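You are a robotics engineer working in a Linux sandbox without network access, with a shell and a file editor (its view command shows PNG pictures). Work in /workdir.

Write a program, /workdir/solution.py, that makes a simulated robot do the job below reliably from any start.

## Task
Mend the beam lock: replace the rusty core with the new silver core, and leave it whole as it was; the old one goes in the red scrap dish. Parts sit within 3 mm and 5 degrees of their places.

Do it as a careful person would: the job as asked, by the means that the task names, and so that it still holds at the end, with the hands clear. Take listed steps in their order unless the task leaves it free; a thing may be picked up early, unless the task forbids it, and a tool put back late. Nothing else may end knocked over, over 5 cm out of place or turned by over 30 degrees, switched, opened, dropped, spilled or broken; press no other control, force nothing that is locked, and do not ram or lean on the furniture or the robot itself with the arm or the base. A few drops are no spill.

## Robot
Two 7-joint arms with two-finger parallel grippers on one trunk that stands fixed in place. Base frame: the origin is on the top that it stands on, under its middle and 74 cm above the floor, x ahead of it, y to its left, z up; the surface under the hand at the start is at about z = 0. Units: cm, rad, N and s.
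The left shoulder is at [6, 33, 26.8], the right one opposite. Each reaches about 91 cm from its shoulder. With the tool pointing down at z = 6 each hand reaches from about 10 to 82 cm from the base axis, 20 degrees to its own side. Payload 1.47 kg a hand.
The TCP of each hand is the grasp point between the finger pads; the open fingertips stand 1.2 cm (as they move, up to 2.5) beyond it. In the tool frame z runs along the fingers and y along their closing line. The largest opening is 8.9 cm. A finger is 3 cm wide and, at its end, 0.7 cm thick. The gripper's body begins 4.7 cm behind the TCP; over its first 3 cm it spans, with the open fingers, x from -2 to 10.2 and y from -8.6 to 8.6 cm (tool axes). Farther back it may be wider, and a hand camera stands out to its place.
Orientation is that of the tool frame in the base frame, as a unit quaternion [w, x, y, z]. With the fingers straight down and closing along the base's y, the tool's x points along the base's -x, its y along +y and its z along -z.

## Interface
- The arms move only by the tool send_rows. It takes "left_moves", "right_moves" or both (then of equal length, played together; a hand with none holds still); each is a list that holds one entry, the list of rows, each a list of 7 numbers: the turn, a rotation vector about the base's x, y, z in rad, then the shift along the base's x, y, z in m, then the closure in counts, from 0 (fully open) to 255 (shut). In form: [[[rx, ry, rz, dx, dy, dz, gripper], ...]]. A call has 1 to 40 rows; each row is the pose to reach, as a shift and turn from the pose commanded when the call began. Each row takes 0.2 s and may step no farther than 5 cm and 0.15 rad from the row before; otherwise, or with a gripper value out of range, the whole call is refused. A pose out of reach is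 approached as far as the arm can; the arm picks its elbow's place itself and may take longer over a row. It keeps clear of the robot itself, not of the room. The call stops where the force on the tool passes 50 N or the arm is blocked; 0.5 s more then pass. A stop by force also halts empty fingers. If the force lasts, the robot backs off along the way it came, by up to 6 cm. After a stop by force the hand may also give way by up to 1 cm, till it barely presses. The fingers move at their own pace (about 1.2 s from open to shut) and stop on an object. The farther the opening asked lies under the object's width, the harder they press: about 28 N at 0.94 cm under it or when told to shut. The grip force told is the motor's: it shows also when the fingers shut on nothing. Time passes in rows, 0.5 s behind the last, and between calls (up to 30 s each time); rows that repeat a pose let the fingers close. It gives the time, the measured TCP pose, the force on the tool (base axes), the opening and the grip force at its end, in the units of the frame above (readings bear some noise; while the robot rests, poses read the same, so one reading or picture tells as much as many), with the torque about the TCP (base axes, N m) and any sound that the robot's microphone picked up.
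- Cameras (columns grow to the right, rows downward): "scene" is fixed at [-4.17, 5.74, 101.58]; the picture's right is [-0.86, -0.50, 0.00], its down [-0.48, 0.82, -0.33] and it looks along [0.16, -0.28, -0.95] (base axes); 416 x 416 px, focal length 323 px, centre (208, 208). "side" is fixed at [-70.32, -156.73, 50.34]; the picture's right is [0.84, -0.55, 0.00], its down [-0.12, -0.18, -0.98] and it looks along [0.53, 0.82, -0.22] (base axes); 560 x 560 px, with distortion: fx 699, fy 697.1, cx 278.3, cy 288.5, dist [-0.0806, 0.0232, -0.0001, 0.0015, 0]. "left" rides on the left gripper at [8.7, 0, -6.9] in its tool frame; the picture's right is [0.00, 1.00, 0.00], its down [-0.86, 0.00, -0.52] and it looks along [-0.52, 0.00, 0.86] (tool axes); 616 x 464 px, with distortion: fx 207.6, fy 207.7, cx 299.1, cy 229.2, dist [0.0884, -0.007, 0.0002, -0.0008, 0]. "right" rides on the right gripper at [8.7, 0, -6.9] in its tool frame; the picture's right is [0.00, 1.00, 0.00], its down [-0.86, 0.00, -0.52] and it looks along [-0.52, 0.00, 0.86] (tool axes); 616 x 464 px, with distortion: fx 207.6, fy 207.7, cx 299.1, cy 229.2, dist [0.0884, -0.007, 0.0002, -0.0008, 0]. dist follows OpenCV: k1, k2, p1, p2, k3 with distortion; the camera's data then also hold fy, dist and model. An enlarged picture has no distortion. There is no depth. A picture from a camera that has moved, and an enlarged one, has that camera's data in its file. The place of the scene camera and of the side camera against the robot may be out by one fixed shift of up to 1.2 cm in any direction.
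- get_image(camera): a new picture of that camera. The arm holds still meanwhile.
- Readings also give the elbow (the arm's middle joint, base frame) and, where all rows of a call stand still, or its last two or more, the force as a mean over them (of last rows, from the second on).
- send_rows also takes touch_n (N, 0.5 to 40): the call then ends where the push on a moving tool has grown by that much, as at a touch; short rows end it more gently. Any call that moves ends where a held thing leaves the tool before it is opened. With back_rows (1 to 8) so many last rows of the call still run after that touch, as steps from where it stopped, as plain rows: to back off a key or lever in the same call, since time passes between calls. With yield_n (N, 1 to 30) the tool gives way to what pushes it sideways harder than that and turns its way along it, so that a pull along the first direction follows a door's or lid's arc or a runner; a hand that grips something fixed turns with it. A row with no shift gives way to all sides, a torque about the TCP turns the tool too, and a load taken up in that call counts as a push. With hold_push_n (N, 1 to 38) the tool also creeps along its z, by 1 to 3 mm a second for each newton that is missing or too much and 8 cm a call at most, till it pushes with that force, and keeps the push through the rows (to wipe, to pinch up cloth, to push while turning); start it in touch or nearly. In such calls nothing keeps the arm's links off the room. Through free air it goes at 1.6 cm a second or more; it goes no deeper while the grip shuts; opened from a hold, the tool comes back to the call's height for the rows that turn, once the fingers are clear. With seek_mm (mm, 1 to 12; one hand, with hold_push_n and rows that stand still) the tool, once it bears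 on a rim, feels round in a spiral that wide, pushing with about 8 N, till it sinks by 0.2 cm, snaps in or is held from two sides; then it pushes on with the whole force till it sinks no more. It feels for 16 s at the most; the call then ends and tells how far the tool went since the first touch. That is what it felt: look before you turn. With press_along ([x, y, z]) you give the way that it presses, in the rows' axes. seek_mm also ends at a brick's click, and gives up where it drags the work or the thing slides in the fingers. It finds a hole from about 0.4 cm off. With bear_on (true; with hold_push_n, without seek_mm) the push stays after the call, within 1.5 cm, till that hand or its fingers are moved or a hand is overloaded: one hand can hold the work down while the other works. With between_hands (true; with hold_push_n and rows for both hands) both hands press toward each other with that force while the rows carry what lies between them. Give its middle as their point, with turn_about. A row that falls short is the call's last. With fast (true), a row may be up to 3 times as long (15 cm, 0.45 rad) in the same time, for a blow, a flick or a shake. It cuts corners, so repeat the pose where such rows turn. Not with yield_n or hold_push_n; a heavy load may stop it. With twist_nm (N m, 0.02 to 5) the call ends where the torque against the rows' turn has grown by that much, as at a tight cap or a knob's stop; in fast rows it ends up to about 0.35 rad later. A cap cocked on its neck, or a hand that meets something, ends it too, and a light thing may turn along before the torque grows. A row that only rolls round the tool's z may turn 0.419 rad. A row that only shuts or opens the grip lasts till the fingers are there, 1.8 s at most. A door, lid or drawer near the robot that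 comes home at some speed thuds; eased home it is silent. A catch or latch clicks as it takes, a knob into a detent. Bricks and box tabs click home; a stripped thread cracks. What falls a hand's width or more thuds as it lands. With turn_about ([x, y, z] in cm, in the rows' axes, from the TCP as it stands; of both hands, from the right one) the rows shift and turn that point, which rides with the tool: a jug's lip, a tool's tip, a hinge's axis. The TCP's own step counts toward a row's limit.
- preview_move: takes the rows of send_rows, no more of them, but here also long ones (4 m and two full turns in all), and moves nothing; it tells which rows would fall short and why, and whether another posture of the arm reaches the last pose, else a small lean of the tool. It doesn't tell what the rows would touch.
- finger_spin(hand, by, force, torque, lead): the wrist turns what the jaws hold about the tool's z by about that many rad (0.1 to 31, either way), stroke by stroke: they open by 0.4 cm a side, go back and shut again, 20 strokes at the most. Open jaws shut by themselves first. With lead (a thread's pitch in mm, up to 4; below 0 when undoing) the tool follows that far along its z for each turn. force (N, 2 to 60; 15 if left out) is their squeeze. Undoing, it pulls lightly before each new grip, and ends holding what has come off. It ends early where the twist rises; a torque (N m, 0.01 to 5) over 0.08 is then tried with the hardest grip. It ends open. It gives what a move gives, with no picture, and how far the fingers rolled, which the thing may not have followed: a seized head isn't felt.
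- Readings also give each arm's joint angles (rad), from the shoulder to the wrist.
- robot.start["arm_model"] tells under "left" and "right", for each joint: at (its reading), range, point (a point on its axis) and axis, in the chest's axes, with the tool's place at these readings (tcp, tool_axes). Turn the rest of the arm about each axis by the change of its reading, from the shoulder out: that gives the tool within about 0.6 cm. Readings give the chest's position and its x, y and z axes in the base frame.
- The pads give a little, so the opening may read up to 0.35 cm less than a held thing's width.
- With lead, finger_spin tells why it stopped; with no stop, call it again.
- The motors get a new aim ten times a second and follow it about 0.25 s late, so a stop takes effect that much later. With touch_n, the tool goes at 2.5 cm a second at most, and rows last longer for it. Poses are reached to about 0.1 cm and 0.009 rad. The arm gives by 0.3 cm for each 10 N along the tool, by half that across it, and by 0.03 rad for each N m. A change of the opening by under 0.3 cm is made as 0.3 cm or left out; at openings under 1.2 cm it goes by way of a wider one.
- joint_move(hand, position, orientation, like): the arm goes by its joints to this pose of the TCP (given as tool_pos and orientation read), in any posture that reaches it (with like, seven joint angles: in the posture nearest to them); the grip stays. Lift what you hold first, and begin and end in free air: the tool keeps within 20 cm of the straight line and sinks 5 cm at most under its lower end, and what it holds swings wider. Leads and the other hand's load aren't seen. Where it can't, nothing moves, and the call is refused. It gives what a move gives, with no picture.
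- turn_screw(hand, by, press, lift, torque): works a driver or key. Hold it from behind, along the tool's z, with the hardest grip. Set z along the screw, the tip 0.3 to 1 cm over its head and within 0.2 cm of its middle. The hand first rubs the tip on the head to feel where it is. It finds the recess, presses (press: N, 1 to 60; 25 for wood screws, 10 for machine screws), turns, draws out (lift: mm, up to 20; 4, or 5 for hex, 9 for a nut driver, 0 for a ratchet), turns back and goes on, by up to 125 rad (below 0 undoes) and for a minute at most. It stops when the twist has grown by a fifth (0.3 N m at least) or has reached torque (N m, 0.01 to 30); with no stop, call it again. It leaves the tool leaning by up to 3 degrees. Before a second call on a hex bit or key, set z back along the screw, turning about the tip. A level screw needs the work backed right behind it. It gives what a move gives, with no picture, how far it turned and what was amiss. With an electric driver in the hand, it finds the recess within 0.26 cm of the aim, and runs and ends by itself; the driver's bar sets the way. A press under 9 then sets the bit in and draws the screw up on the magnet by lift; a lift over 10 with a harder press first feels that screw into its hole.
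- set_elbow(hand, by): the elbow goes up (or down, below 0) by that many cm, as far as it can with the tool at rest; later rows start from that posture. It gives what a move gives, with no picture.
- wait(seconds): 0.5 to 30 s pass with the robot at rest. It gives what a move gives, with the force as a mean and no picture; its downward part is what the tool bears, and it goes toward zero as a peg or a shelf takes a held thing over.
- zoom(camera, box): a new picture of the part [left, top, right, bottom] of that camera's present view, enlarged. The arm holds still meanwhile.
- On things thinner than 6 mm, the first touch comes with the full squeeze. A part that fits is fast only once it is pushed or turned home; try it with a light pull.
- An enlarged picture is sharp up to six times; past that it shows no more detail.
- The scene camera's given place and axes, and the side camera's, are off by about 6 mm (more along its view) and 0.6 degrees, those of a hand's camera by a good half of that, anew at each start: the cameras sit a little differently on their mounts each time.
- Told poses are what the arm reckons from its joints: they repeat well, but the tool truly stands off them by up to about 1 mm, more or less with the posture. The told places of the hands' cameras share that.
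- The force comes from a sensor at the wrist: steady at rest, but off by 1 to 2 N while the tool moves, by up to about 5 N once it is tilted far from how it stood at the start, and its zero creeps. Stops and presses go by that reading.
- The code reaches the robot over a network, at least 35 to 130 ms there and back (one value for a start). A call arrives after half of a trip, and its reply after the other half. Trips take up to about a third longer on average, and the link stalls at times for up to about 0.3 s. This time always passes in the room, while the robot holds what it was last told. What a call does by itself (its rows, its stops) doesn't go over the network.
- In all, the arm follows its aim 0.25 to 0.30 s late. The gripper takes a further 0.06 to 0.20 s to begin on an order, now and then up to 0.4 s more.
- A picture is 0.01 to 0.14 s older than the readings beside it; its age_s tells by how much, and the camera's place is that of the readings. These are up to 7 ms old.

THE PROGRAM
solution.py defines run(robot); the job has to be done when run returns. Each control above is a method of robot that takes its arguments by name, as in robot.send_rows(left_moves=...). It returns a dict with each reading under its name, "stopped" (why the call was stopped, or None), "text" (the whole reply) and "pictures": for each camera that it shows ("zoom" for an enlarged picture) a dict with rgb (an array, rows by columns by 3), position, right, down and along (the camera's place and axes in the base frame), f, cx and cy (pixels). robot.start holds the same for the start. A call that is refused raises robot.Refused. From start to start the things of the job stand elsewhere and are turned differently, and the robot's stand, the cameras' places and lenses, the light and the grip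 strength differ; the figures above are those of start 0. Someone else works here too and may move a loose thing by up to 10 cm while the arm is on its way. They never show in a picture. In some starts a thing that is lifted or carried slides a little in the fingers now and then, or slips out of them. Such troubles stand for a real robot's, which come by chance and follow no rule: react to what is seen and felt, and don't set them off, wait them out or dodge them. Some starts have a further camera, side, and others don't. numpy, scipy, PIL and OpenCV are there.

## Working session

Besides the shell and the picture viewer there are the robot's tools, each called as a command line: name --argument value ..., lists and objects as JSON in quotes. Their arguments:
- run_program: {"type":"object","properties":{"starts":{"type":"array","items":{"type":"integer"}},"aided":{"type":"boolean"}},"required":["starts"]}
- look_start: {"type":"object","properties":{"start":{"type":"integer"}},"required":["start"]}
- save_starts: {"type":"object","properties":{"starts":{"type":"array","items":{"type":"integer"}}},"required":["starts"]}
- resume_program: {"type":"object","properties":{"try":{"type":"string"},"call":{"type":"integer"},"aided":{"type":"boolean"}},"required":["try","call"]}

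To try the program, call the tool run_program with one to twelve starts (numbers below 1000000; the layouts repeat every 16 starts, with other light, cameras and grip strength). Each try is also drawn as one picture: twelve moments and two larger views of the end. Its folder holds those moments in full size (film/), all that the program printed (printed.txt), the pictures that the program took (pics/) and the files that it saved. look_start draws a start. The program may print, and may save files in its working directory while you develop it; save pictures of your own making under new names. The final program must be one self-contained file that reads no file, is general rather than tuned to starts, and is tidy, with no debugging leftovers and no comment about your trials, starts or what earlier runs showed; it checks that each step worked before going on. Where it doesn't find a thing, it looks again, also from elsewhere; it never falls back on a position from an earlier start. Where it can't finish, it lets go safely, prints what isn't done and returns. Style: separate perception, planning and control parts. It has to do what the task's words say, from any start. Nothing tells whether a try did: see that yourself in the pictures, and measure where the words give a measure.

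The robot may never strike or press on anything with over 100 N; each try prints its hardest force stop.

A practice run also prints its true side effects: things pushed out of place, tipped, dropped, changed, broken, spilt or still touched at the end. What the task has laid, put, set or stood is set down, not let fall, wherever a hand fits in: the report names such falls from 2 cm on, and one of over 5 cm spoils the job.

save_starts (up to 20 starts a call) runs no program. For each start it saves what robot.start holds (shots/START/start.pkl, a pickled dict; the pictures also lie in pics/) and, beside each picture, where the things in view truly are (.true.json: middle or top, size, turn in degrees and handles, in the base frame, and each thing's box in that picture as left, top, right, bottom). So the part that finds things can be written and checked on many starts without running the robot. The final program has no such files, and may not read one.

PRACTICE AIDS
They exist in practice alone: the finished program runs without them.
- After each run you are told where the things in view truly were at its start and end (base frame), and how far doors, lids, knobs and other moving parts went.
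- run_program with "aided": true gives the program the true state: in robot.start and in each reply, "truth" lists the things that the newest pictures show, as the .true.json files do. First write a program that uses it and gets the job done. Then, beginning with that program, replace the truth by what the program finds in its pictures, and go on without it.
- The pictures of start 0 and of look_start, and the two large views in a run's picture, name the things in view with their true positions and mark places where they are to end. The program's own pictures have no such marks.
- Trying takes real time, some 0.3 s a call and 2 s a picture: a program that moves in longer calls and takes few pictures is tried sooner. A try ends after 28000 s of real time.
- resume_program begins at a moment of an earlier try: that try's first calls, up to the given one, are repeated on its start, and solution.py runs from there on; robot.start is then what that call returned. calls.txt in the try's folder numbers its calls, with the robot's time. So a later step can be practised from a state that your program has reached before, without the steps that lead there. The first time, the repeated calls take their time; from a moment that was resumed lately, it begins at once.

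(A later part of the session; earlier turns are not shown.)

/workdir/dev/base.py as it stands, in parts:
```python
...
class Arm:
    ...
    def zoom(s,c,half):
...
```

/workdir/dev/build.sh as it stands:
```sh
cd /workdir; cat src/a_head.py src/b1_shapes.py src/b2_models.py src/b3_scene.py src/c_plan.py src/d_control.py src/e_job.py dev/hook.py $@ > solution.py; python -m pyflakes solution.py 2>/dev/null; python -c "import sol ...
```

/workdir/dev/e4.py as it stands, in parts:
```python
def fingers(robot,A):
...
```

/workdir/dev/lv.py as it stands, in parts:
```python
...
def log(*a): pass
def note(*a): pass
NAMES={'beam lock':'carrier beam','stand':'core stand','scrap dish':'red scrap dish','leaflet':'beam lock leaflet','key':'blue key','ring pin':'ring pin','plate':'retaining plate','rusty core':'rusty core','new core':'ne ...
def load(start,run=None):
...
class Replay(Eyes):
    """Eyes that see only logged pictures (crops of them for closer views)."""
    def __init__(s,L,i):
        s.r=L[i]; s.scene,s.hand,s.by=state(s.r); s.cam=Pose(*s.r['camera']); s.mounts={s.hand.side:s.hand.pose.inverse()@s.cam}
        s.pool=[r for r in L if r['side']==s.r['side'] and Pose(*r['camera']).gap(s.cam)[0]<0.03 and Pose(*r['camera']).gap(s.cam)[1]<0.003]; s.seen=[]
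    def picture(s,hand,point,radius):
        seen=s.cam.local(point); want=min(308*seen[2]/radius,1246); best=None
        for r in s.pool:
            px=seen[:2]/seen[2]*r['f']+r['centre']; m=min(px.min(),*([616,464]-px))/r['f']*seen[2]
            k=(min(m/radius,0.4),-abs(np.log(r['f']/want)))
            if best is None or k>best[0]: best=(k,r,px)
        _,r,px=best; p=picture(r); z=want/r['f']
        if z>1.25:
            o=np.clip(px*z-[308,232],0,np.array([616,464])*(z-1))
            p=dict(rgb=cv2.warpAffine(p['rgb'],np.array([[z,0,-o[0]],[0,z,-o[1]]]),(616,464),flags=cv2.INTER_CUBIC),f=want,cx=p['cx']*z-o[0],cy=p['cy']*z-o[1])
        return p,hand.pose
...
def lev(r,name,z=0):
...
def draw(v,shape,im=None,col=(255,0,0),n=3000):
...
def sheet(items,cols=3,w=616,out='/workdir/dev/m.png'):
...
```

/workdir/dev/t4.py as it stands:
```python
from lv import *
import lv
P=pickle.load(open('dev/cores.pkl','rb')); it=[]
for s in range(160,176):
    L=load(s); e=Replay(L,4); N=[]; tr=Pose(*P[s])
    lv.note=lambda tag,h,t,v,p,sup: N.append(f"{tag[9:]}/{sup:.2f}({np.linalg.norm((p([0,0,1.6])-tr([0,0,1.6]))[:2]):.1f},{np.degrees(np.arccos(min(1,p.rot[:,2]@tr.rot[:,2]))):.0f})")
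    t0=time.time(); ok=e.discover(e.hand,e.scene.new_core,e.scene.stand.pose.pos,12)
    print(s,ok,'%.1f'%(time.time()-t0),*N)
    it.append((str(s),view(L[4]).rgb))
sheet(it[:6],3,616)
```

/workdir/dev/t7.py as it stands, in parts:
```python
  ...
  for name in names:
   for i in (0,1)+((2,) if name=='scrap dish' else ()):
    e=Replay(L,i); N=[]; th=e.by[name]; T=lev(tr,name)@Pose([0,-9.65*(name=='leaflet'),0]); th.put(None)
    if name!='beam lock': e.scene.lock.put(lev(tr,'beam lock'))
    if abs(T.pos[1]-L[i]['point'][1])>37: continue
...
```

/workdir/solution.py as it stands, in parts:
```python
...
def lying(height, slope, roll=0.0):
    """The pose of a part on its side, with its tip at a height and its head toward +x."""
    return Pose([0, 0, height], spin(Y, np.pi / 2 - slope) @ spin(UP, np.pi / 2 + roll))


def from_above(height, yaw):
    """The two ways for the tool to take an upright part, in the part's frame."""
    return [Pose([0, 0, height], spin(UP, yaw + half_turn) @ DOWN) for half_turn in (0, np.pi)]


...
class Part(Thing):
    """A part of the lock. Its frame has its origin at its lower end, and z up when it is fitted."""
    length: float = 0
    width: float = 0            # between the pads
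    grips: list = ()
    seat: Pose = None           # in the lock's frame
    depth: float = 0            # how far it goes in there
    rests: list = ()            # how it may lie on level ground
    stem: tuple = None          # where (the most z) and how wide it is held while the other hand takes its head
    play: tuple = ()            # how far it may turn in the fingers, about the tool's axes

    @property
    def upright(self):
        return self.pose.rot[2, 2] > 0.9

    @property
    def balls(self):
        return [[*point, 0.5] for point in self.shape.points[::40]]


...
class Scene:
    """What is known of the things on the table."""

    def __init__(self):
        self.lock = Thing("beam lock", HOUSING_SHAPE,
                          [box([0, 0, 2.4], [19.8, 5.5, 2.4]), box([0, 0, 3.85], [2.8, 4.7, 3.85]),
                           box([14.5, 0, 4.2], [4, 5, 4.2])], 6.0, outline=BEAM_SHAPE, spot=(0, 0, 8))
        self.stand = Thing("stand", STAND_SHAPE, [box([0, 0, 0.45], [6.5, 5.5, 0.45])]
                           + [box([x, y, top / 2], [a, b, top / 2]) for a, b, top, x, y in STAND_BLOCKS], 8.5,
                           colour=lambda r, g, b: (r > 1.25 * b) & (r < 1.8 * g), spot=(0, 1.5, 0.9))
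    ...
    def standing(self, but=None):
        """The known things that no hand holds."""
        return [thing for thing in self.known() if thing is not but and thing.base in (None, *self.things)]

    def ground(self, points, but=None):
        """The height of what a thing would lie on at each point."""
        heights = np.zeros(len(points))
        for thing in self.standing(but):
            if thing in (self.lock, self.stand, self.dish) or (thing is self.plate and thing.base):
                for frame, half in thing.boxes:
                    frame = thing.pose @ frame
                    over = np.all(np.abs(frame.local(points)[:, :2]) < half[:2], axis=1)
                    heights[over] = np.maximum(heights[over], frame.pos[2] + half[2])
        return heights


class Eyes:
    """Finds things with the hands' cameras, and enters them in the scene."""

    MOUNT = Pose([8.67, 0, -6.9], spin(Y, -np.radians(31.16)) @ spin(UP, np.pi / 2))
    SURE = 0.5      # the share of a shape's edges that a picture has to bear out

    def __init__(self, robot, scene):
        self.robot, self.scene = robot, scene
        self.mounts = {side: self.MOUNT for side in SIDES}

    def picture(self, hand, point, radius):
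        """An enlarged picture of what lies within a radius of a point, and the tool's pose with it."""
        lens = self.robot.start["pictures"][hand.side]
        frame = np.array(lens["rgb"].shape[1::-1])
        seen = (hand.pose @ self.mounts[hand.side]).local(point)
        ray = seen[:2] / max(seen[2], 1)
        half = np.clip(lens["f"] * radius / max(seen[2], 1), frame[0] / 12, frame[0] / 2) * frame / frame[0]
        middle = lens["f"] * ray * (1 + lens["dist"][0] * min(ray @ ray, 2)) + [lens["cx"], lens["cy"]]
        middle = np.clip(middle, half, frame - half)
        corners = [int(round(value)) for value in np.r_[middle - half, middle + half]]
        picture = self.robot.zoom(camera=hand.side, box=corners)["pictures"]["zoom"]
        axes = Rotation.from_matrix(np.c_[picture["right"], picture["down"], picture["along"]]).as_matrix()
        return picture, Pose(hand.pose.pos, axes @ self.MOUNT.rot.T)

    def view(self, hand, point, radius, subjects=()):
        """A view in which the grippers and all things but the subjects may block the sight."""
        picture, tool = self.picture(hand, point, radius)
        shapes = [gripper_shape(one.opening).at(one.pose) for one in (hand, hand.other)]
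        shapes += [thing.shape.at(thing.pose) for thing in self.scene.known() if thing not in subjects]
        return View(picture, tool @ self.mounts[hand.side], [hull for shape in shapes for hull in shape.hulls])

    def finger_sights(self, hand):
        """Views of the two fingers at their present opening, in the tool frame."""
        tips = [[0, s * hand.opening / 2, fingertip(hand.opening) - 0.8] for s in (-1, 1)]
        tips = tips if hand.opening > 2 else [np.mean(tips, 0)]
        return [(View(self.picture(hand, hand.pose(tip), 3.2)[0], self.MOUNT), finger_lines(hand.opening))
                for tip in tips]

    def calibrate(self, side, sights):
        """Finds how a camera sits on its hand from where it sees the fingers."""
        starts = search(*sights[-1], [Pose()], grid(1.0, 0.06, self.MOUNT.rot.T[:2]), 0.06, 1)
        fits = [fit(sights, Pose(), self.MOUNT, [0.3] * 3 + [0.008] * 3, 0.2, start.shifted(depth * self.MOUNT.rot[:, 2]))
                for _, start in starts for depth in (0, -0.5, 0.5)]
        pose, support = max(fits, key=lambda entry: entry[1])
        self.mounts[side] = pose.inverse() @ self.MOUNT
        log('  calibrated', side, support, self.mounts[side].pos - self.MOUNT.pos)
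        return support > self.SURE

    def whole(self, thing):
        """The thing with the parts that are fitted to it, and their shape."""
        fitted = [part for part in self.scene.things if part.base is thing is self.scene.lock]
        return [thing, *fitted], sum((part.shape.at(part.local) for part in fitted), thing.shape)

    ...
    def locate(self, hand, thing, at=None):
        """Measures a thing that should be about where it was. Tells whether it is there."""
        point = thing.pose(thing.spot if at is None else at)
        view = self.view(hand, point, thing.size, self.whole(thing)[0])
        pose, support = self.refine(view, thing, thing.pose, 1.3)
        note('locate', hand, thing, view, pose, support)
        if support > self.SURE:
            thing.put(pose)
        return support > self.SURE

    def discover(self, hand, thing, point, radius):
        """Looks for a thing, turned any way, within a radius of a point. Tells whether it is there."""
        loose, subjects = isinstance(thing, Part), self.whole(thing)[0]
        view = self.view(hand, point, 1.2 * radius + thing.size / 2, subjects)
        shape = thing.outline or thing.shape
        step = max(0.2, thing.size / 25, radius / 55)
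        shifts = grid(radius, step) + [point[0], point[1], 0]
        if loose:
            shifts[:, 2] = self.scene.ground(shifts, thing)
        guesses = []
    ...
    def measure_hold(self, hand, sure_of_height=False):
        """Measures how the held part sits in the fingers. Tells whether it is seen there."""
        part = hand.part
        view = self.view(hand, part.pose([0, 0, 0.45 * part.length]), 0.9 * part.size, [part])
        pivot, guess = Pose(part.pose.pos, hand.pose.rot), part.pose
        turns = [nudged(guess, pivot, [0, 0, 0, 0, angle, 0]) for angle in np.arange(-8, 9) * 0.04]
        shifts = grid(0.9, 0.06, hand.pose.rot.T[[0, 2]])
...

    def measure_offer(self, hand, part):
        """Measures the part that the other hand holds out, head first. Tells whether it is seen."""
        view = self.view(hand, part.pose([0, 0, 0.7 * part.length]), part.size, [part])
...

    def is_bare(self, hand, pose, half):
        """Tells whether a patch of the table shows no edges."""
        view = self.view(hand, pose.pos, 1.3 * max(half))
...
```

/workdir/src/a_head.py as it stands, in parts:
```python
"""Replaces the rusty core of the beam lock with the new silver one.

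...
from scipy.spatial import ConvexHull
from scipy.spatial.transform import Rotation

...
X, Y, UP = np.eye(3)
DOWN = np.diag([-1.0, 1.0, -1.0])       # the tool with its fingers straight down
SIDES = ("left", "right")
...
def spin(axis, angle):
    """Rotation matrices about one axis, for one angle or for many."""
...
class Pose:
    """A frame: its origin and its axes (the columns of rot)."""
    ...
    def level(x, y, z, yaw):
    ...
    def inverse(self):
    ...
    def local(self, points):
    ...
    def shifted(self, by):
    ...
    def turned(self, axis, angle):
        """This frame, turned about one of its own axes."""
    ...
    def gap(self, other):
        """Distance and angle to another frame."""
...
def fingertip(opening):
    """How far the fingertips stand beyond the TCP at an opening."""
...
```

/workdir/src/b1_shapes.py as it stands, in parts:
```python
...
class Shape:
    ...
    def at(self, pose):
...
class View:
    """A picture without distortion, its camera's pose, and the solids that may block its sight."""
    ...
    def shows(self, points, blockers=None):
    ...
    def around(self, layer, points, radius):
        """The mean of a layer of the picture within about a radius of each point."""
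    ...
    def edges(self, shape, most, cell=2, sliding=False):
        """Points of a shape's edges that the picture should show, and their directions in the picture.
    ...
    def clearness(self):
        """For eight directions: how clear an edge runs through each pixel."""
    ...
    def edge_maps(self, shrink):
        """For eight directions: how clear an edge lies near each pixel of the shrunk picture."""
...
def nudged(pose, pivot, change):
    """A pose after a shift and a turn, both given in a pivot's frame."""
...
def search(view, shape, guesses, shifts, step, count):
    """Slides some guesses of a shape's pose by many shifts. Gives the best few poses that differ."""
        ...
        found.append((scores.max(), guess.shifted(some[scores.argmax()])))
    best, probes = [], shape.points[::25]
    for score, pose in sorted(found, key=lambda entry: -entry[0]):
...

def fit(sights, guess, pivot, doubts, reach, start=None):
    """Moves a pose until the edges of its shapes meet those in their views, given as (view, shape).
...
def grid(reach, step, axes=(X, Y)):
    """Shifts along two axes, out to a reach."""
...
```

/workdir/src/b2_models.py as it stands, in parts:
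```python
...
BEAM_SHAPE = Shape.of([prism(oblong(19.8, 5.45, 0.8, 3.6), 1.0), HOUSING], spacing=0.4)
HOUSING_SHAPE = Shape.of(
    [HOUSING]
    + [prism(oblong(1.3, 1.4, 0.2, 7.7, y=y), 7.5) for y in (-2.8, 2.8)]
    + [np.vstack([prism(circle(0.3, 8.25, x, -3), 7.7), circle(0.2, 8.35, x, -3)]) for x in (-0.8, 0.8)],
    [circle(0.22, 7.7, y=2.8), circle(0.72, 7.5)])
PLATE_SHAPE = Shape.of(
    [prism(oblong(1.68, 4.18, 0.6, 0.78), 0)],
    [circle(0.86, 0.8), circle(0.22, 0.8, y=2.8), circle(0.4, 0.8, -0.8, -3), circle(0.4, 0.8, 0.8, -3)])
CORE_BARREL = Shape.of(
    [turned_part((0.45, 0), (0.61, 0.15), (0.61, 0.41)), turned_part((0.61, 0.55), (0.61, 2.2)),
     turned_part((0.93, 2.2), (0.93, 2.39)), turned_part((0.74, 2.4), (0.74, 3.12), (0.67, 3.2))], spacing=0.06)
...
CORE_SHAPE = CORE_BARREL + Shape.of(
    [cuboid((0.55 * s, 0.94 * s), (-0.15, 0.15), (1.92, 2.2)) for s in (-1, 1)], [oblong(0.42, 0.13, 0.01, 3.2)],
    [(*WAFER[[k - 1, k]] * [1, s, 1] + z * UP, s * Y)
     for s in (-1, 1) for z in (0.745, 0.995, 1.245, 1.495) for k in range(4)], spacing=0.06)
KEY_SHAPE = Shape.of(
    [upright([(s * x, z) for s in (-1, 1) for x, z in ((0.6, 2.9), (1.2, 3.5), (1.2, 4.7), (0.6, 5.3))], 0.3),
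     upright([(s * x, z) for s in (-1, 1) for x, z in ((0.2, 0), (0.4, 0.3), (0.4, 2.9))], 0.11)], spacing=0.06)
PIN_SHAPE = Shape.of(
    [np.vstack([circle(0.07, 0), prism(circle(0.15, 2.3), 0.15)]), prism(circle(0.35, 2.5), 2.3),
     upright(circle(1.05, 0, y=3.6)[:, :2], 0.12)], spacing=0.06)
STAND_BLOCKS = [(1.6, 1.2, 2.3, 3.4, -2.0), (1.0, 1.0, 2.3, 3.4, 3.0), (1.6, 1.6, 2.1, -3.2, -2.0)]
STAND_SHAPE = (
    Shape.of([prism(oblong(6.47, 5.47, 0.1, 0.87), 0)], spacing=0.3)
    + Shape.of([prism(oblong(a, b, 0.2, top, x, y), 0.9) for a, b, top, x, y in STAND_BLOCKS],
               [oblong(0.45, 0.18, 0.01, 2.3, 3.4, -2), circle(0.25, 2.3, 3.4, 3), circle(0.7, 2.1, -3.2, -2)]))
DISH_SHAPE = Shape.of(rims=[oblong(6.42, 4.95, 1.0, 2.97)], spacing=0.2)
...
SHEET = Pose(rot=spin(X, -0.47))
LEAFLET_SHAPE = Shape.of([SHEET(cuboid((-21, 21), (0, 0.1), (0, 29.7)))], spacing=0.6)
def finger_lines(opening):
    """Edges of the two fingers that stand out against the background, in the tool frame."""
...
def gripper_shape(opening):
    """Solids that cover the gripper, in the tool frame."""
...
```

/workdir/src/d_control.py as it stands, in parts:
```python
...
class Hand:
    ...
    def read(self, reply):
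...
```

```bash
cd /workdir; python - <<'EOF'
s=open('src/b1_shapes.py').read()
old=s[s.index('    best, probes = []'):s.index('def fit(')]
s=s.replace(old,'''    best, probes = [], shape.points[::1 + len(shape.points) // 200]
    for score, pose in sorted(found, key=lambda entry: -entry[0]):
        if len(best) < count and all(cdist(pose(probes), old(probes)).min(1).max() > 3 * step for old in best):
            best.append(pose)
            pose.score = score
    return best


''')
open('src/b1_shapes.py','w').write(s)
s=open('src/a_head.py').read()
s=s.replace('from scipy.spatial.transform','from scipy.spatial.distance import cdist\nfrom scipy.spatial.transform')
open('src/a_head.py','w').write(s)
EOF
cat > src/b3_scene.py <<'EOF'


# =============================================================================
# Perception: the things of the job, and where they are
# =============================================================================

def box(middle, half, frame=Pose()):
    return frame @ Pose(middle), np.array(half, float)


def lying(height, slope, roll=0.0):
    """The pose of a part on its side, with its tip at a height and its head toward +x."""
    return Pose([0, 0, height], spin(Y, np.pi / 2 - slope) @ spin(UP, np.pi / 2 + roll))


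def from_above(height, yaw):
    """The two ways for the tool to take an upright part, in the part's frame."""
    return [Pose([0, 0, height], spin(UP, yaw + half_turn) @ DOWN) for half_turn in (0, np.pi)]


@dataclass(eq=False)
class Thing:
    name: str
    shape: Shape                # seen from near
    boxes: list                 # what the arms keep clear of
    size: float                 # the radius of the part of it that is looked at
    spot: tuple                 # the middle of that part
    outline: Shape = None       # seen from afar, where that differs
    colour: object = None       # a test of (red, green, blue) that holds around its spot
    base: object = None         # the thing or hand that carries it
    local: Pose = None          # its pose there, or in the room; None while it isn't known
    trace: np.ndarray = None    # where it was when it went missing

    @property
    def pose(self):
        return self.base.pose @ self.local if self.base else self.local

    def put(self, pose, base=None):
        self.base, self.local = base, pose

    def lose(self):
        self.trace = self.pose.pos
        self.put(None)


@dataclass(eq=False)
class Socket:
    """A hole that takes a part."""
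    base: Thing
    seats: list                 # the part's poses in it
    depth: float                # how far the part goes in
    lean: float = 0             # how far it may lean there; a socket without play is one that it snaps into


@dataclass(eq=False)
class Part(Thing):
    """A part of the lock. Its frame has its origin at its lower end, and z up when it is fitted."""
    length: float = 0
    width: float = 0            # between the pads
    grips: list = ()
    home: Socket = None         # in the lock
    berth: Socket = None        # in the stand
    rests: list = ()            # how it may lie on level ground
    stem: tuple = None          # where (the most z) and how wide it is held while the other hand takes its head
    play: tuple = ()            # how far it may turn in the fingers, about the tool's axes
    round: bool = False         # whether its head can be gripped from all sides

    @property
    def upright(self):
        return self.pose.rot[2, 2] > 0.9

    @property
    def balls(self):
        return [[*point, 0.5] for point in self.shape.points[::40]]


def either_way(*place):
    return [Pose(place), Pose(place).turned(UP, np.pi)]


class Scene:
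    """What is known of the things on the table."""

    def __init__(self):
        self.lock = lock = Thing(
            "beam lock", HOUSING_SHAPE, [box([0, 0, 2.4], [19.8, 5.5, 2.4]), box([0, 0, 3.85], [2.8, 4.7, 3.85]),
                                         box([14.5, 0, 4.2], [4, 5, 4.2])], 6.0, (0, 0, 8), BEAM_SHAPE)
        self.stand = stand = Thing(
            "stand", STAND_SHAPE, [box([0, 0, 0.45], [6.5, 5.5, 0.45])]
            + [box([x, y, top / 2], [a, b, top / 2]) for a, b, top, x, y in STAND_BLOCKS], 8.5, (0, 1, 0.9),
            colour=lambda r, g, b: (r > 1.25 * b) & (r < 1.8 * g))
        self.dish = Thing(
            "scrap dish", DISH_SHAPE, [box([0, 0, 0.2], [6.5, 5, 0.2])]
            + [box([6.3 * s, 0, 1.5], [0.2, 5, 1.5]) for s in (-1, 1)]
            + [box([0, 4.8 * s, 1.5], [6.5, 0.2, 1.5]) for s in (-1, 1)], 9.5, (0, 0, 1.5),
            colour=lambda r, g, b: r > 1.6 * g)
        self.leaflet = Thing(
            "leaflet", LEAFLET_SHAPE, [box([0, 3, 15], [21, 3, 15.5], SHEET), box([0, 12, 4], [21, 8, 4])],
            27.0, (0, 6, 12))
        self.key = Part(
            "key", KEY_SHAPE, [box([0, 0, 2.65], [1.2, 0.5, 2.65])], 4.0, (0, 0, 4.1),
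            colour=lambda r, g, b: b > 1.35 * r, length=5.3, width=0.6, grips=from_above(5.55, 0),
            home=Socket(lock, [Pose([0, 0, 6.15])], 2.35), berth=Socket(stand, either_way(3.4, -2, 0.9), 1.4, 0.2),
            rests=[lying(0.3, 0)], stem=(2.2, 0.8), play=(0.015, 0.05, 0.01))
        self.pin = Part(
            "ring pin", PIN_SHAPE, [box([0, 0, 2.35], [1.1, 0.4, 2.35])], 3.6, (0, 0, 2.4),
            length=4.7, width=0.24, grips=from_above(5.2, 0),
            home=Socket(lock, either_way(0, 2.8, 6.2), 2.3), berth=Socket(stand, either_way(3.4, 3, 0.9), 1.4, 0.2),
            rests=[lying(0.55, -0.1), lying(0.12, 0.1)], stem=(1.9, 0.3), play=(0.02, 0.05, 0.02))
        self.plate = Part(
            "plate", PLATE_SHAPE, [box([0, 0, 0.4], [1.7, 4.2, 0.4])], 6.0, (0, 0, 0.8),
            length=0.8, width=3.4, grips=from_above(2.57, np.pi / 2),
            home=Socket(lock, [Pose([0, 0, 7.7])], 0.8), rests=[Pose()], play=(0.02, 0.06, 0.01))
        self.old_core = self.core("rusty core", lambda r, g, b: r > 1.3 * b)
        self.new_core = self.core("new core", lambda r, g, b: r < 1.5 * b)
        self.things = [self.lock, self.stand, self.dish, self.leaflet,
                       self.key, self.pin, self.plate, self.old_core, self.new_core]
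        for part in (self.key, self.pin, self.plate, self.old_core):
            part.put(part.home.seats[0], lock)

    def core(self, name, colour):
        return Part(
            name, CORE_SHAPE, [box([0, 0, 1.6], [0.95, 0.95, 1.6])], 3.0, (0, 0, 2.4), CORE_BARREL, colour,
            length=3.2, width=1.48, grips=from_above(5.04, np.pi / 2), home=Socket(self.lock, either_way(0, 0, 5.3), 2.2),
            rests=[lying(0.6, 0.164), Pose()], stem=(1.55, 1.2), play=(0.02, 0.06, 0.06), round=True)

    def known(self):
        return [thing for thing in self.things
                if thing.local is not None and (thing.base is None or thing.base.pose is not None)]

    def standing(self, but=None):
        """The known things that no hand holds."""
        return [thing for thing in self.known() if thing is not but and thing.base in (None, *self.things)]

    def ground(self, points, but=None):
        """The height of what a thing would lie on at each point."""
        heights = np.zeros(len(points))
        for thing in self.standing(but):
            if thing in (self.lock, self.stand, self.dish) or (thing is self.plate and thing.base):
                for frame, half in thing.boxes:
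                    frame = thing.pose @ frame
                    over = np.all(np.abs(frame.local(points)[:, :2]) < half[:2], axis=1)
                    heights[over] = np.maximum(heights[over], frame.pos[2] + half[2])
        return heights


def best_of(fits, near=None):
    """Of some poses with their supports, the one that is borne out best; a small move from a pose is preferred."""
    return max(fits, key=lambda entry: entry[1] - (0.1 * sum(near.gap(entry[0])) if near else 0), default=(near, 0))


class Eyes:
    """Finds things with the hands' cameras, and enters them in the scene."""

    MOUNT = Pose([8.67, 0, -6.9], spin(Y, -np.radians(31.16)) @ spin(UP, np.pi / 2))
    SURE = 0.52     # the share of a shape's edges that a picture has to bear out
    LIKELY = 0.4    # the same, for a thing that is expected at its place

    def __init__(self, robot, scene):
        self.robot, self.scene = robot, scene
        self.mounts = {side: self.MOUNT for side in SIDES}

    # ---- pictures

    def picture(self, hand, point, radius):
        """An enlarged picture of what lies within a radius of a point, and the tool's pose with it."""
        lens = self.robot.start["pictures"][hand.side]
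        frame = np.array(lens["rgb"].shape[1::-1])
        seen = (hand.pose @ self.mounts[hand.side]).local(point)
        ray = seen[:2] / max(seen[2], 1)
        half = np.clip(lens["f"] * radius / max(seen[2], 1), frame[0] / 12, frame[0] / 2) * frame / frame[0]
        middle = lens["f"] * ray * (1 + lens["dist"][0] * min(ray @ ray, 2)) + [lens["cx"], lens["cy"]]
        middle = np.clip(middle, half, frame - half)
        corners = [int(round(value)) for value in np.r_[middle - half, middle + half]]
        picture = self.robot.zoom(camera=hand.side, box=corners)["pictures"]["zoom"]
        axes = Rotation.from_matrix(np.c_[picture["right"], picture["down"], picture["along"]]).as_matrix()
        return picture, Pose(hand.pose.pos, axes @ self.MOUNT.rot.T)

    def view(self, hand, point, radius, subjects=()):
        """A view in which the grippers and all things but the subjects may block the sight."""
        picture, tool = self.picture(hand, point, radius)
        shapes = [gripper_shape(one.opening).at(one.pose) for one in (hand, hand.other)]
        shapes += [thing.shape.at(thing.pose) for thing in self.scene.known() if thing not in subjects]
        return View(picture, tool @ self.mounts[hand.side], [hull for shape in shapes for hull in shape.hulls])

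    def finger_sights(self, hand):
        """Views of the two fingers at their present opening, in the tool frame."""
        tips = [[0, s * hand.opening / 2, fingertip(hand.opening) - 0.8] for s in (-1, 1)]
        tips = tips if hand.opening > 2 else [np.mean(tips, 0)]
        return [(View(self.picture(hand, hand.pose(tip), 3.2)[0], self.MOUNT), finger_lines(hand.opening))
                for tip in tips]

    def calibrate(self, side, sights):
        """Finds how a camera sits on its hand from where it sees the fingers. Tells whether it could."""
        pose, support = best_of(
            fit(sights, Pose(), self.MOUNT, [0.3] * 3 + [0.008] * 3, 0.2, start.shifted(depth * self.MOUNT.rot[:, 2]))
            for start in search(*sights[-1], [Pose()], grid(1.0, 0.06, self.MOUNT.rot.T[:2]), 0.06, 1)
            for depth in (0, -0.5, 0.5))
        log('  calibrated', side, support, (pose.inverse() @ self.MOUNT).pos - self.MOUNT.pos)
        if support > self.SURE:
            self.mounts[side] = pose.inverse() @ self.MOUNT
        return support > self.SURE

    # ---- things that stand or lie on the table

    def whole(self, thing):
        """The thing with the parts that are fitted to it, and their shape."""
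        if isinstance(thing, Part):
            return [thing], thing.outline or thing.shape
        fitted = [part for part in self.scene.things if part.base is thing is self.scene.lock]
        return [thing, *fitted], sum((part.shape.at(part.local) for part in fitted), thing.shape)

    def refine(self, view, thing, guess, reach):
        """The pose near a guess that fits a view best, and its support."""
        shape, middle = self.whole(thing)[1], guess(np.multiply(thing.spot, 0.6))
        pivot, step = Pose(middle, spin(UP, np.arctan2(guess.rot[1, 2], guess.rot[0, 2]))), thing.size / 50
        loose = isinstance(thing, Part)
        turns = [nudged(guess, pivot, [0, 0, 0, 0, 0, angle]) for angle in np.arange(-3, 4) * (0.06 if loose else 0.03)]
        raised = loose and guess.pos[2] > 2
        doubts = [0.5, 0.5, 0.3 if raised else 0.04, 0.1 * raised, 0.15 * raised + 0.02 * loose, 0.1]
        return best_of(fit([(view, shape)], start, pivot, doubts, 2 * step)
                       for start in search(view, shape, turns, grid(reach, step), step, 2))

    def locate(self, hand, thing, at=None):
        """Measures a thing that should be about where it was. Tells whether it is there."""
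        point = thing.pose(thing.spot if at is None else at)
        view = self.view(hand, point, thing.size, self.whole(thing)[0])
        pose, support = self.refine(view, thing, thing.pose, 1.3)
        note('locate', hand, thing, view, pose, support)
        if support > self.SURE:
            thing.put(pose)
        return support > self.SURE

    def candidates(self, view, thing, rest, point, radius):
        """The likeliest poses of a thing that rests in a given way within a radius of a point."""
        loose, shape = isinstance(thing, Part), thing.outline or thing.shape
        step = max(0.2, thing.size / 25, radius / 55)
        shifts = grid(radius, step) + [point[0], point[1], 0]
        if loose:
            shifts[:, 2] = self.scene.ground(shifts, thing)
        rest = rest.shifted(rest(thing.spot) * [-1, -1, 0])
        spots = shifts + rest(thing.spot)
        likely = view.shows(spots, []) & (shifts[:, 0] > 0)
        if thing.colour:
            likely &= view.around(thing.colour(*np.moveaxis(view.rgb + 4.0, 2, 0)), spots, thing.size / 6) > 0.4
        if loose:
            likely &= view.around(view.clearness.max(0), spots, thing.size / 2) > 0.06
            for other in self.scene.standing(thing):
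                if isinstance(other, Part) and other.base is None:
                    likely &= np.linalg.norm(spots - other.pose(other.spot), axis=1) > 1.2
        count = int(np.clip(4 * np.linalg.norm(rest(shape.points)[:, :2], axis=1).max() / step, 12, 96))
        turns = [Pose.level(0, 0, 0, yaw) @ rest for yaw in np.arange(count) * 2 * np.pi / count]
        return search(view, shape, turns, shifts[likely], step, 3) if likely.any() else []

    def discover(self, hand, thing, point, radius):
        """Looks for a thing, turned any way, within a radius of a point. Tells whether it is there."""
        subjects, shape = self.whole(thing)
        view = self.view(hand, point, 1.2 * radius + thing.size / 2, subjects)
        fits, near = [], None
        for rest in thing.rests if isinstance(thing, Part) else [Pose()]:
            for guess in self.candidates(view, thing, rest, point, radius):
                if best_of(fits)[1] > self.SURE + 0.15 and np.linalg.norm(guess(thing.spot) - near) > 1.5:
                    break
                if near is None or np.linalg.norm(guess(thing.spot) - near) > 1.5:
                    near = guess(thing.spot)
                    close = self.view(hand, near, 1.4 * thing.size, subjects)
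                for half_turn in (0, np.pi) if thing in (self.scene.lock, self.scene.plate) else (0,):
                    pose, support = self.refine(close, thing, guess.turned(UP, half_turn), max(0.6, thing.size / 8))
                    if pose:
                        fits.append((pose, support * min(1, close.shows(pose(shape.points[::5])).mean() / 0.7)))
                        note(f'discover {guess.score:.2f}', hand, thing, close, *fits[-1])
        pose, support = best_of(fits)
        if support > self.SURE:
            thing.put(pose)
        return support > self.SURE

    def is_bare(self, hand, pose, half):
        """Tells whether a patch of the table shows no edges."""
        view = self.view(hand, pose.pos, 1.3 * max(half))
        points = pose(grid(1, 0.05) * [*half, 0])
        points = points[view.shows(points)]
        busy = (view.around(view.edge_maps(3).max(0).repeat(3, 0).repeat(3, 1), points, 0) > 0.75).mean()
        log('  bare', busy, view.index)
        return busy < 0.05

    # ---- parts in a hand or in a socket

    def match(self, view, part, guess, pivot, doubts, turns, shifts):
        """Fits a part near a guess, starting from the best of some turns about a pivot and some shifts."""
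        shape = part.outline or part.shape
        starts = search(view, shape, [nudged(guess, pivot, np.r_[0, 0, 0, turn]) for turn in turns], shifts, 0.06, 3)
        pose, support = best_of((fit([(view, shape)], guess, pivot, doubts, 0.12, start)
                                 for start in [guess, *starts]), guess)
        if part.round:
            rolls = [pose.turned(UP, roll) for roll in np.arange(-16, 16) * np.pi / 32]
            pose, support = best_of(fit([(view, part.shape)], start, start, [0.01] * 3 + [0.003, 0.003, 0.1], 0.1)
                                    for start in [pose, *search(view, part.shape, rolls, np.zeros((1, 3)), 0.04, 3)])
        return pose, support

    def measure_hold(self, hand, sure_of_height=False):
        """Measures how the held part sits in the fingers. Tells whether it is seen there."""
        part = hand.part
        view = self.view(hand, part.pose([0, 0, 0.45 * part.length]), 0.9 * part.size, [part])
        shifts = grid(0.9, 0.06, hand.pose.rot.T[[0, 2]])
        shifts = shifts[np.abs(shifts @ hand.pose.rot[:, 2]) < (0.01 if sure_of_height else 0.5)]
        pose, support = self.match(view, part, part.pose, hand.pose @ Pose([0, 0, 1.5]),
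                                   [0.1, 0.05, 0.02 if sure_of_height else 0.2, *part.play],
                                   np.outer(np.arange(-8, 9) * 0.04, Y), shifts)
        note('hold', hand, part, view, pose, support)
        if support > self.LIKELY:
            part.put(hand.pose.inverse() @ pose, hand)
        return support > self.LIKELY

    def measure_offer(self, hand, part):
        """Measures the part that the other hand holds out, head first. Tells whether it is seen."""
        view = self.view(hand, part.pose([0, 0, 0.7 * part.length]), part.size, [part])
        pose, support = self.match(view, part, part.pose, part.pose @ Pose([0, 0, part.length / 2]),
                                   [0.2, 0.2, 0.1, 0.04, 0.04, 0.1], np.outer(np.arange(-4, 5) * 0.1, UP),
                                   grid(0.8, 0.06, part.pose.rot.T[:2]))
        note('offer', hand, part, view, pose, support)
        if support > self.LIKELY:
            part.put(part.base.pose.inverse() @ pose, part.base)
        return support > self.LIKELY

    def measure_seat(self, hand, part, socket, seat):
        """Measures a part that may stand in a socket, fully in or not. Tells whether it is there."""
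        guess = socket.base.pose @ seat
        view = self.view(hand, guess([0, 0, 0.75 * part.length]), part.size, [part])
        turns = grid(socket.lean, 0.05)
        pose, support = self.match(view, part, guess, guess @ Pose([0, 0, socket.depth / 2]),
                                   [0.03, 0.03, 0.05 if socket.lean else 0.3, *[0.02 + socket.lean] * 3], turns,
                                   np.outer(np.arange(-0.06, 0.2 if socket.lean else socket.depth, 0.06), UP))
        note('seat', hand, part, view, pose, support)
        if support > self.LIKELY:
            part.put(socket.base.pose.inverse() @ pose, socket.base)
        return support > self.LIKELY
EOF
python dev/t4.py; python dev/t7.py 'beam lock' stand leaflet | cut -c1-150
```

```text
160 True 1.5 0.68/0.70(0.0,0)
161 True 2.5 0.84/0.74(0.2,2) 0.67/0.51(0.3,8) 0.67/0.44(0.9,88)
162 True 2.4 0.74/0.72(0.0,1) 0.66/0.41(1.5,81)
163 True 2.0 0.73/0.69(0.2,1) 0.66/0.69(0.2,1) 0.63/0.34(0.6,116)
164 True 2.6 0.74/0.76(0.1,2) 0.66/0.76(0.1,3) 0.65/0.41(0.7,130)
165 True 1.6 0.66/0.72(0.2,1) 0.64/0.46(0.8,15)
166 True 2.7 0.69/0.63(0.3,0) 0.56/0.39(0.1,7) 0.56/0.32(9.1,27) 0.74/0.40(1.4,81) 0.56/0.30(20.7,82) 0.54/0.34(8.0,80)
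167 True 1.9 0.75/0.70(0.2,1) 0.73/0.39(1.3,80)
168 True 1.8 0.66/0.72(0.0,1) 0.61/0.34(0.9,128)
169 True 2.1 0.68/0.35(22.2,162) 0.66/0.69(0.3,3)
170 True 2.4 0.69/0.67(0.1,2) 0.62/0.46(0.4,18)
171 True 1.8 0.72/0.73(0.0,1) 0.69/0.73(0.0,1) 0.66/0.44(0.3,13)
172 True 1.9 0.73/0.71(0.1,1) 0.59/0.71(0.1,1) 0.59/0.31(0.9,79)
173 True 2.4 0.76/0.74(0.1,1) 0.68/0.40(0.2,126) 0.68/0.45(0.2,26)
174 True 1.9 0.78/0.71(0.2,1)
175 True 2.9 0.67/0.64(0.4,0) 0.59/0.37(0.5,34) 0.58/0.64(0.4,0) 0.70/0.43(1.0,79) 0.61/0.40(11.7,81) 0.58/0.32(8.9,83)
160 beam l 0 -12 7.3 0.93/0.54(0.2,0) 0.93/0.50(0.3,180) 0.69/0.50(0.2,180) 0.69/0.52(0.2,0)
160 beam l 1 -36 7.4 0.68/0.37(0.2,1) 0.68/0.36(0.2,180) 0.65/0.15(33.6,66) 0.65/0.17(33.6,114)
160 stand 0  19 0.9 0.91/0.80(0.3,0) 0.69/0.57(0.3,2) 0.66/0.35(1.4,180)
160 stand 1  -5 1.0 0.85/0.67(0.2,0) 0.60/0.37(0.2,2) 0.57/0.23(1.4,180)
160 leafle 0 -15 2.8 0.70/0.34(16.0,161) 0.69/0.39(11.9,157) 0.67/0.24(29.5,178)
161 beam l 0  30 7.2 0.76/0.39(0.1,180) 0.76/0.44(0.1,0) 0.60/0.04(34.5,112) 0.60/0.03(34.3,67)
161 beam l 1   6 7.0 0.83/0.49(0.1,180) 0.83/0.54(0.1,0) 0.69/0.28(1.5,1) 0.69/0.29(1.3,178)
161 stand 1  34 0.7 0.83/0.69(0.2,0) 0.64/0.68(0.2,0) 0.61/0.30(1.6,177)
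161 leafle 0  32 2.8 0.61/0.32(62.6,67) 0.61/0.33(62.5,67) 0.60/0.33(65.0,84)
161 leafle 1   8 2.8 0.85/0.60(0.9,0) 0.75/0.27(26.6,179) 0.72/0.41(16.1,143)
162 beam l 0 -10 7.6 0.89/0.40(0.3,180) 0.89/0.43(0.3,0) 0.67/0.40(0.3,180) 0.67/0.43(0.3,0)
162 beam l 1 -34 7.6 0.69/0.41(0.1,0) 0.69/0.41(0.1,180) 0.67/0.20(17.7,178) 0.67/0.19(17.6,3)
162 stand 0  19 0.9 0.90/0.70(0.5,0) 0.57/0.23(1.1,180) 0.54/0.26(1.0,9)
162 stand 1  -5 0.5 0.83/0.71(0.2,0)
162 leafle 0 -12 2.6 0.67/0.38(15.9,156) 0.65/0.19(27.4,173) 0.64/0.36(17.2,154)
162 leafle 1 -36 2.6 0.70/0.30(13.5,81) 0.67/0.22(37.6,163) 0.66/0.22(37.7,163)
163 beam l 0  -2 7.0 0.90/0.55(0.1,0) 0.90/0.49(0.1,180) 0.68/0.49(0.1,180) 0.68/0.54(0.1,0)
163 beam l 1 -26 6.9 0.81/0.51(0.2,0) 0.81/0.48(0.2,180) 0.63/0.51(0.2,0) 0.63/0.48(0.2,180)
163 stand 0  30 0.8 0.85/0.62(0.2,0) 0.67/0.63(0.2,0) 0.66/0.27(0.3,180)
163 stand 1   6 0.7 0.89/0.74(0.2,0) 0.64/0.74(0.2,0)
163 leafle 0   0 2.7 0.83/0.53(1.8,2) 0.70/0.55(1.4,3) 0.68/0.29(19.2,130)
163 leafle 1 -24 2.8 0.61/0.29(6.7,76) 0.61/0.28(7.3,70) 0.60/0.38(16.8,131)
164 beam l 0   9 7.1 0.85/0.44(0.1,179) 0.85/0.52(0.1,1) 0.64/0.19(5.7,180) 0.64/0.22(5.7,0)
164 beam l 1 -15 7.4 0.84/0.46(0.0,180) 0.84/0.50(0.1,0) 0.66/0.47(0.0,180) 0.66/0.50(0.1,0)
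164 stand 1  17 0.6 0.90/0.74(0.1,0) 0.68/0.74(0.2,0)
164 leafle 0   8 2.3 0.71/0.70(1.4,4)
164 leafle 1 -16 2.5 0.78/0.75(0.2,0)
165 beam l 0  27 7.1 0.81/0.47(0.3,180) 0.81/0.55(0.2,0) 0.66/0.55(0.2,0) 0.66/0.47(0.3,180)
165 beam l 1   3 6.8 0.89/0.34(0.3,179) 0.89/0.39(0.3,1) 0.61/0.33(0.3,179) 0.61/0.39(0.3,1)
165 leafle 0  33 2.7 0.62/0.35(3.6,74) 0.61/0.34(3.6,74) 0.60/0.39(32.9,174)
165 leafle 1   9 2.7 0.66/0.44(15.4,124) 0.63/0.33(12.8,154) 0.63/0.36(12.2,158)
166 beam l 0   8 6.8 0.82/0.57(0.1,0) 0.82/0.49(0.1,180) 0.64/0.57(0.1,0) 0.64/0.49(0.1,180)
166 beam l 1 -16 7.0 0.79/0.36(0.2,0) 0.79/0.30(0.2,179) 0.58/0.30(0.2,179) 0.58/0.36(0.2,0)
166 stand 1  16 2.0 0.88/0.63(0.3,0) 0.58/0.19(59.9,69) 0.58/0.15(57.7,18)
166 leafle 0   5 2.7 0.68/0.60(0.1,0) 0.68/0.45(23.0,179) 0.66/0.50(16.6,122)
166 leafle 1 -19 2.4 0.67/0.75(0.1,0)
167 beam l 0  -3 6.9 0.88/0.45(0.2,0) 0.88/0.39(0.2,180) 0.76/0.38(0.2,180) 0.76/0.45(0.2,0)
167 beam l 1 -27 7.1 0.77/0.41(0.3,0) 0.77/0.36(0.3,180) 0.70/0.36(0.3,180) 0.70/0.41(0.3,0)
167 stand 0  27 0.7 0.82/0.60(0.2,0) 0.61/0.24(1.4,180) 0.61/0.32(0.1,4)
167 stand 1   3 0.5 0.82/0.67(0.2,0)
167 leafle 0  -5 2.6 0.71/0.27(25.2,175) 0.67/0.37(14.5,152) 0.66/0.29(18.9,128)
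167 leafle 1 -29 2.7 0.63/0.46(9.7,82) 0.61/0.34(26.5,154) 0.60/0.11(21.7,78)
168 beam l 0  -2 7.0 0.87/0.49(0.2,180) 0.87/0.55(0.2,0) 0.68/0.48(0.2,180) 0.68/0.54(0.2,0)
168 beam l 1 -26 7.1 0.79/0.56(0.1,0) 0.79/0.48(0.1,180) 0.68/0.50(0.2,179) 0.68/0.56(0.1,0)
168 stand 0  28 0.9 0.90/0.71(0.3,0) 0.60/0.23(0.3,177) 0.57/0.21(1.5,17)
168 stand 1   4 0.5 0.85/0.74(0.0,0)
168 leafle 0   2 2.5 0.68/0.31(21.8,83) 0.65/0.36(6.3,142) 0.64/0.35(7.3,147)
168 leafle 1 -22 2.7 0.66/0.36(22.9,154) 0.66/0.39(18.2,144) 0.64/0.35(9.1,71)
169 beam l 0   7 6.7 0.88/0.46(0.1,180) 0.88/0.54(0.2,0) 0.69/0.23(14.4,179) 0.69/0.23(14.4,0)
169 beam l 1 -17 6.8 0.82/0.33(0.3,180) 0.82/0.36(0.3,1) 0.62/0.11(39.6,93) 0.62/0.12(40.3,92)
169 stand 1  14 0.9 0.91/0.57(0.4,0) 0.57/0.18(1.4,180) 0.53/0.20(0.7,7)
169 leafle 0  13 2.7 0.85/0.58(1.1,2) 0.72/0.35(25.0,164) 0.69/0.52(1.6,4)
169 leafle 1 -11 2.7 0.81/0.54(0.1,2) 0.72/0.54(0.2,2) 0.66/0.31(25.9,173)
170 beam l 0  29 6.8 0.76/0.39(0.1,180) 0.76/0.43(0.1,0) 0.75/0.44(0.1,0) 0.75/0.39(0.1,180)
170 beam l 1   5 6.8 0.86/0.30(0.3,180) 0.86/0.34(0.3,0) 0.79/0.34(0.3,0) 0.79/0.30(0.3,180)
170 stand 1  37 0.8 0.59/0.44(0.4,0) 0.56/0.29(0.6,4) 0.53/0.20(65.5,3)
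170 leafle 0  24 2.8 0.70/0.58(17.2,133) 0.68/0.28(26.6,134) 0.68/0.58(17.2,133)
170 leafle 1   0 2.6 0.81/0.67(0.2,1)
171 beam l 0 -12 7.1 0.85/0.50(0.1,179) 0.85/0.52(0.1,0) 0.68/0.51(0.1,0) 0.68/0.49(0.1,179)
171 beam l 1 -36 6.6 0.64/0.32(0.1,1) 0.64/0.26(0.1,179) 0.61/0.19(19.0,179) 0.61/0.18(19.2,2)
171 stand 0  21 0.5 0.89/0.77(0.2,0)
171 stand 1  -3 1.3 0.85/0.58(0.2,0) 0.56/0.19(1.5,180) 0.55/0.19(0.8,170)
171 leafle 0 -17 2.6 0.71/0.16(30.5,169) 0.71/0.61(14.7,135) 0.70/0.28(25.0,178)
172 beam l 0 -13 6.9 0.89/0.51(0.1,0) 0.89/0.48(0.1,180) 0.80/0.48(0.1,179) 0.80/0.51(0.1,0)
172 beam l 1 -37 6.6 0.62/0.27(0.3,0) 0.62/0.20(0.3,179) 0.60/0.17(19.1,0) 0.60/0.16(19.1,180)
172 stand 0  18 0.8 0.89/0.84(0.1,0) 0.66/0.36(1.8,179) 0.61/0.44(0.4,4)
172 stand 1  -6 0.8 0.86/0.57(0.1,0) 0.59/0.20(1.7,179) 0.56/0.25(0.5,6)
172 leafle 0 -16 2.6 0.67/0.42(20.6,160) 0.66/0.36(19.9,156) 0.66/0.29(26.9,145)
173 beam l 0  30 6.5 0.77/0.52(0.1,0) 0.77/0.45(0.1,180) 0.73/0.45(0.1,180) 0.73/0.52(0.1,0)
173 beam l 1   6 7.0 0.85/0.52(0.1,180) 0.85/0.55(0.1,0) 0.82/0.56(0.1,0) 0.82/0.51(0.1,180)
173 stand 1  37 0.7 0.64/0.61(0.2,2) 0.60/0.35(1.8,85) 0.58/0.75(0.2,0)
173 leafle 0  25 2.5 0.72/0.70(0.2,0)
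173 leafle 1   1 2.6 0.79/0.61(0.7,2) 0.78/0.45(16.2,140) 0.77/0.62(0.8,3)
174 beam l 0   8 6.7 0.82/0.42(0.3,180) 0.82/0.48(0.3,0) 0.77/0.49(0.3,0) 0.77/0.42(0.3,180)
174 beam l 1 -16 6.7 0.81/0.42(0.1,179) 0.81/0.46(0.1,1) 0.66/0.46(0.1,1) 0.66/0.42(0.1,179)
174 stand 1  14 0.7 0.83/0.73(0.1,0) 0.67/0.28(0.4,7) 0.66/0.27(0.0,180)
174 leafle 0  11 2.6 0.77/0.57(1.4,3) 0.69/0.57(1.4,3) 0.65/0.54(1.3,4)
174 leafle 1 -13 2.6 0.85/0.55(1.3,1) 0.70/0.26(29.7,180) 0.70/0.37(22.0,135)
175 beam l 0  18 6.9 0.81/0.42(0.1,180) 0.81/0.44(0.1,0) 0.60/0.15(21.4,144) 0.60/0.12(21.9,32)
175 beam l 1  -6 6.7 0.88/0.58(0.1,0) 0.88/0.54(0.0,180) 0.68/0.53(0.0,179) 0.68/0.55(0.1,1)
175 stand 1  25 0.5 0.83/0.70(0.2,0) 0.67/0.36(0.6,6)
175 leafle 0  25 2.4 0.71/0.47(19.6,135) 0.68/0.45(19.6,135) 0.67/0.25(26.3,137)
175 leafle 1   1 2.6 0.75/0.59(0.7,2) 0.74/0.41(13.6,145) 0.71/0.41(7.9,147)
```

```bash
cd /workdir; cat > dev/x.py <<'EOF'
from lv import *
it=[]
for s,i in ((160,0),(168,0),(165,1)):
    L=load(s); v=view(L[i]); T=lev(L[-1],'leaflet')@Pose([0,-9.65,0]); v.blockers=[]
    it.append((str(s),draw(v,LEAFLET_SHAPE.at(T))))
for s in (0,5,4):
    st=pickle.load(open(f'shots/{s}/start.pkl','rb')); it.append((str(s),cv2.copyMakeBorder(st['pictures']['scene']['rgb'],0,0,68,68,0)))
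sheet(it,3,616)
EOF
python dev/x.py
```

```text
(no output)
```

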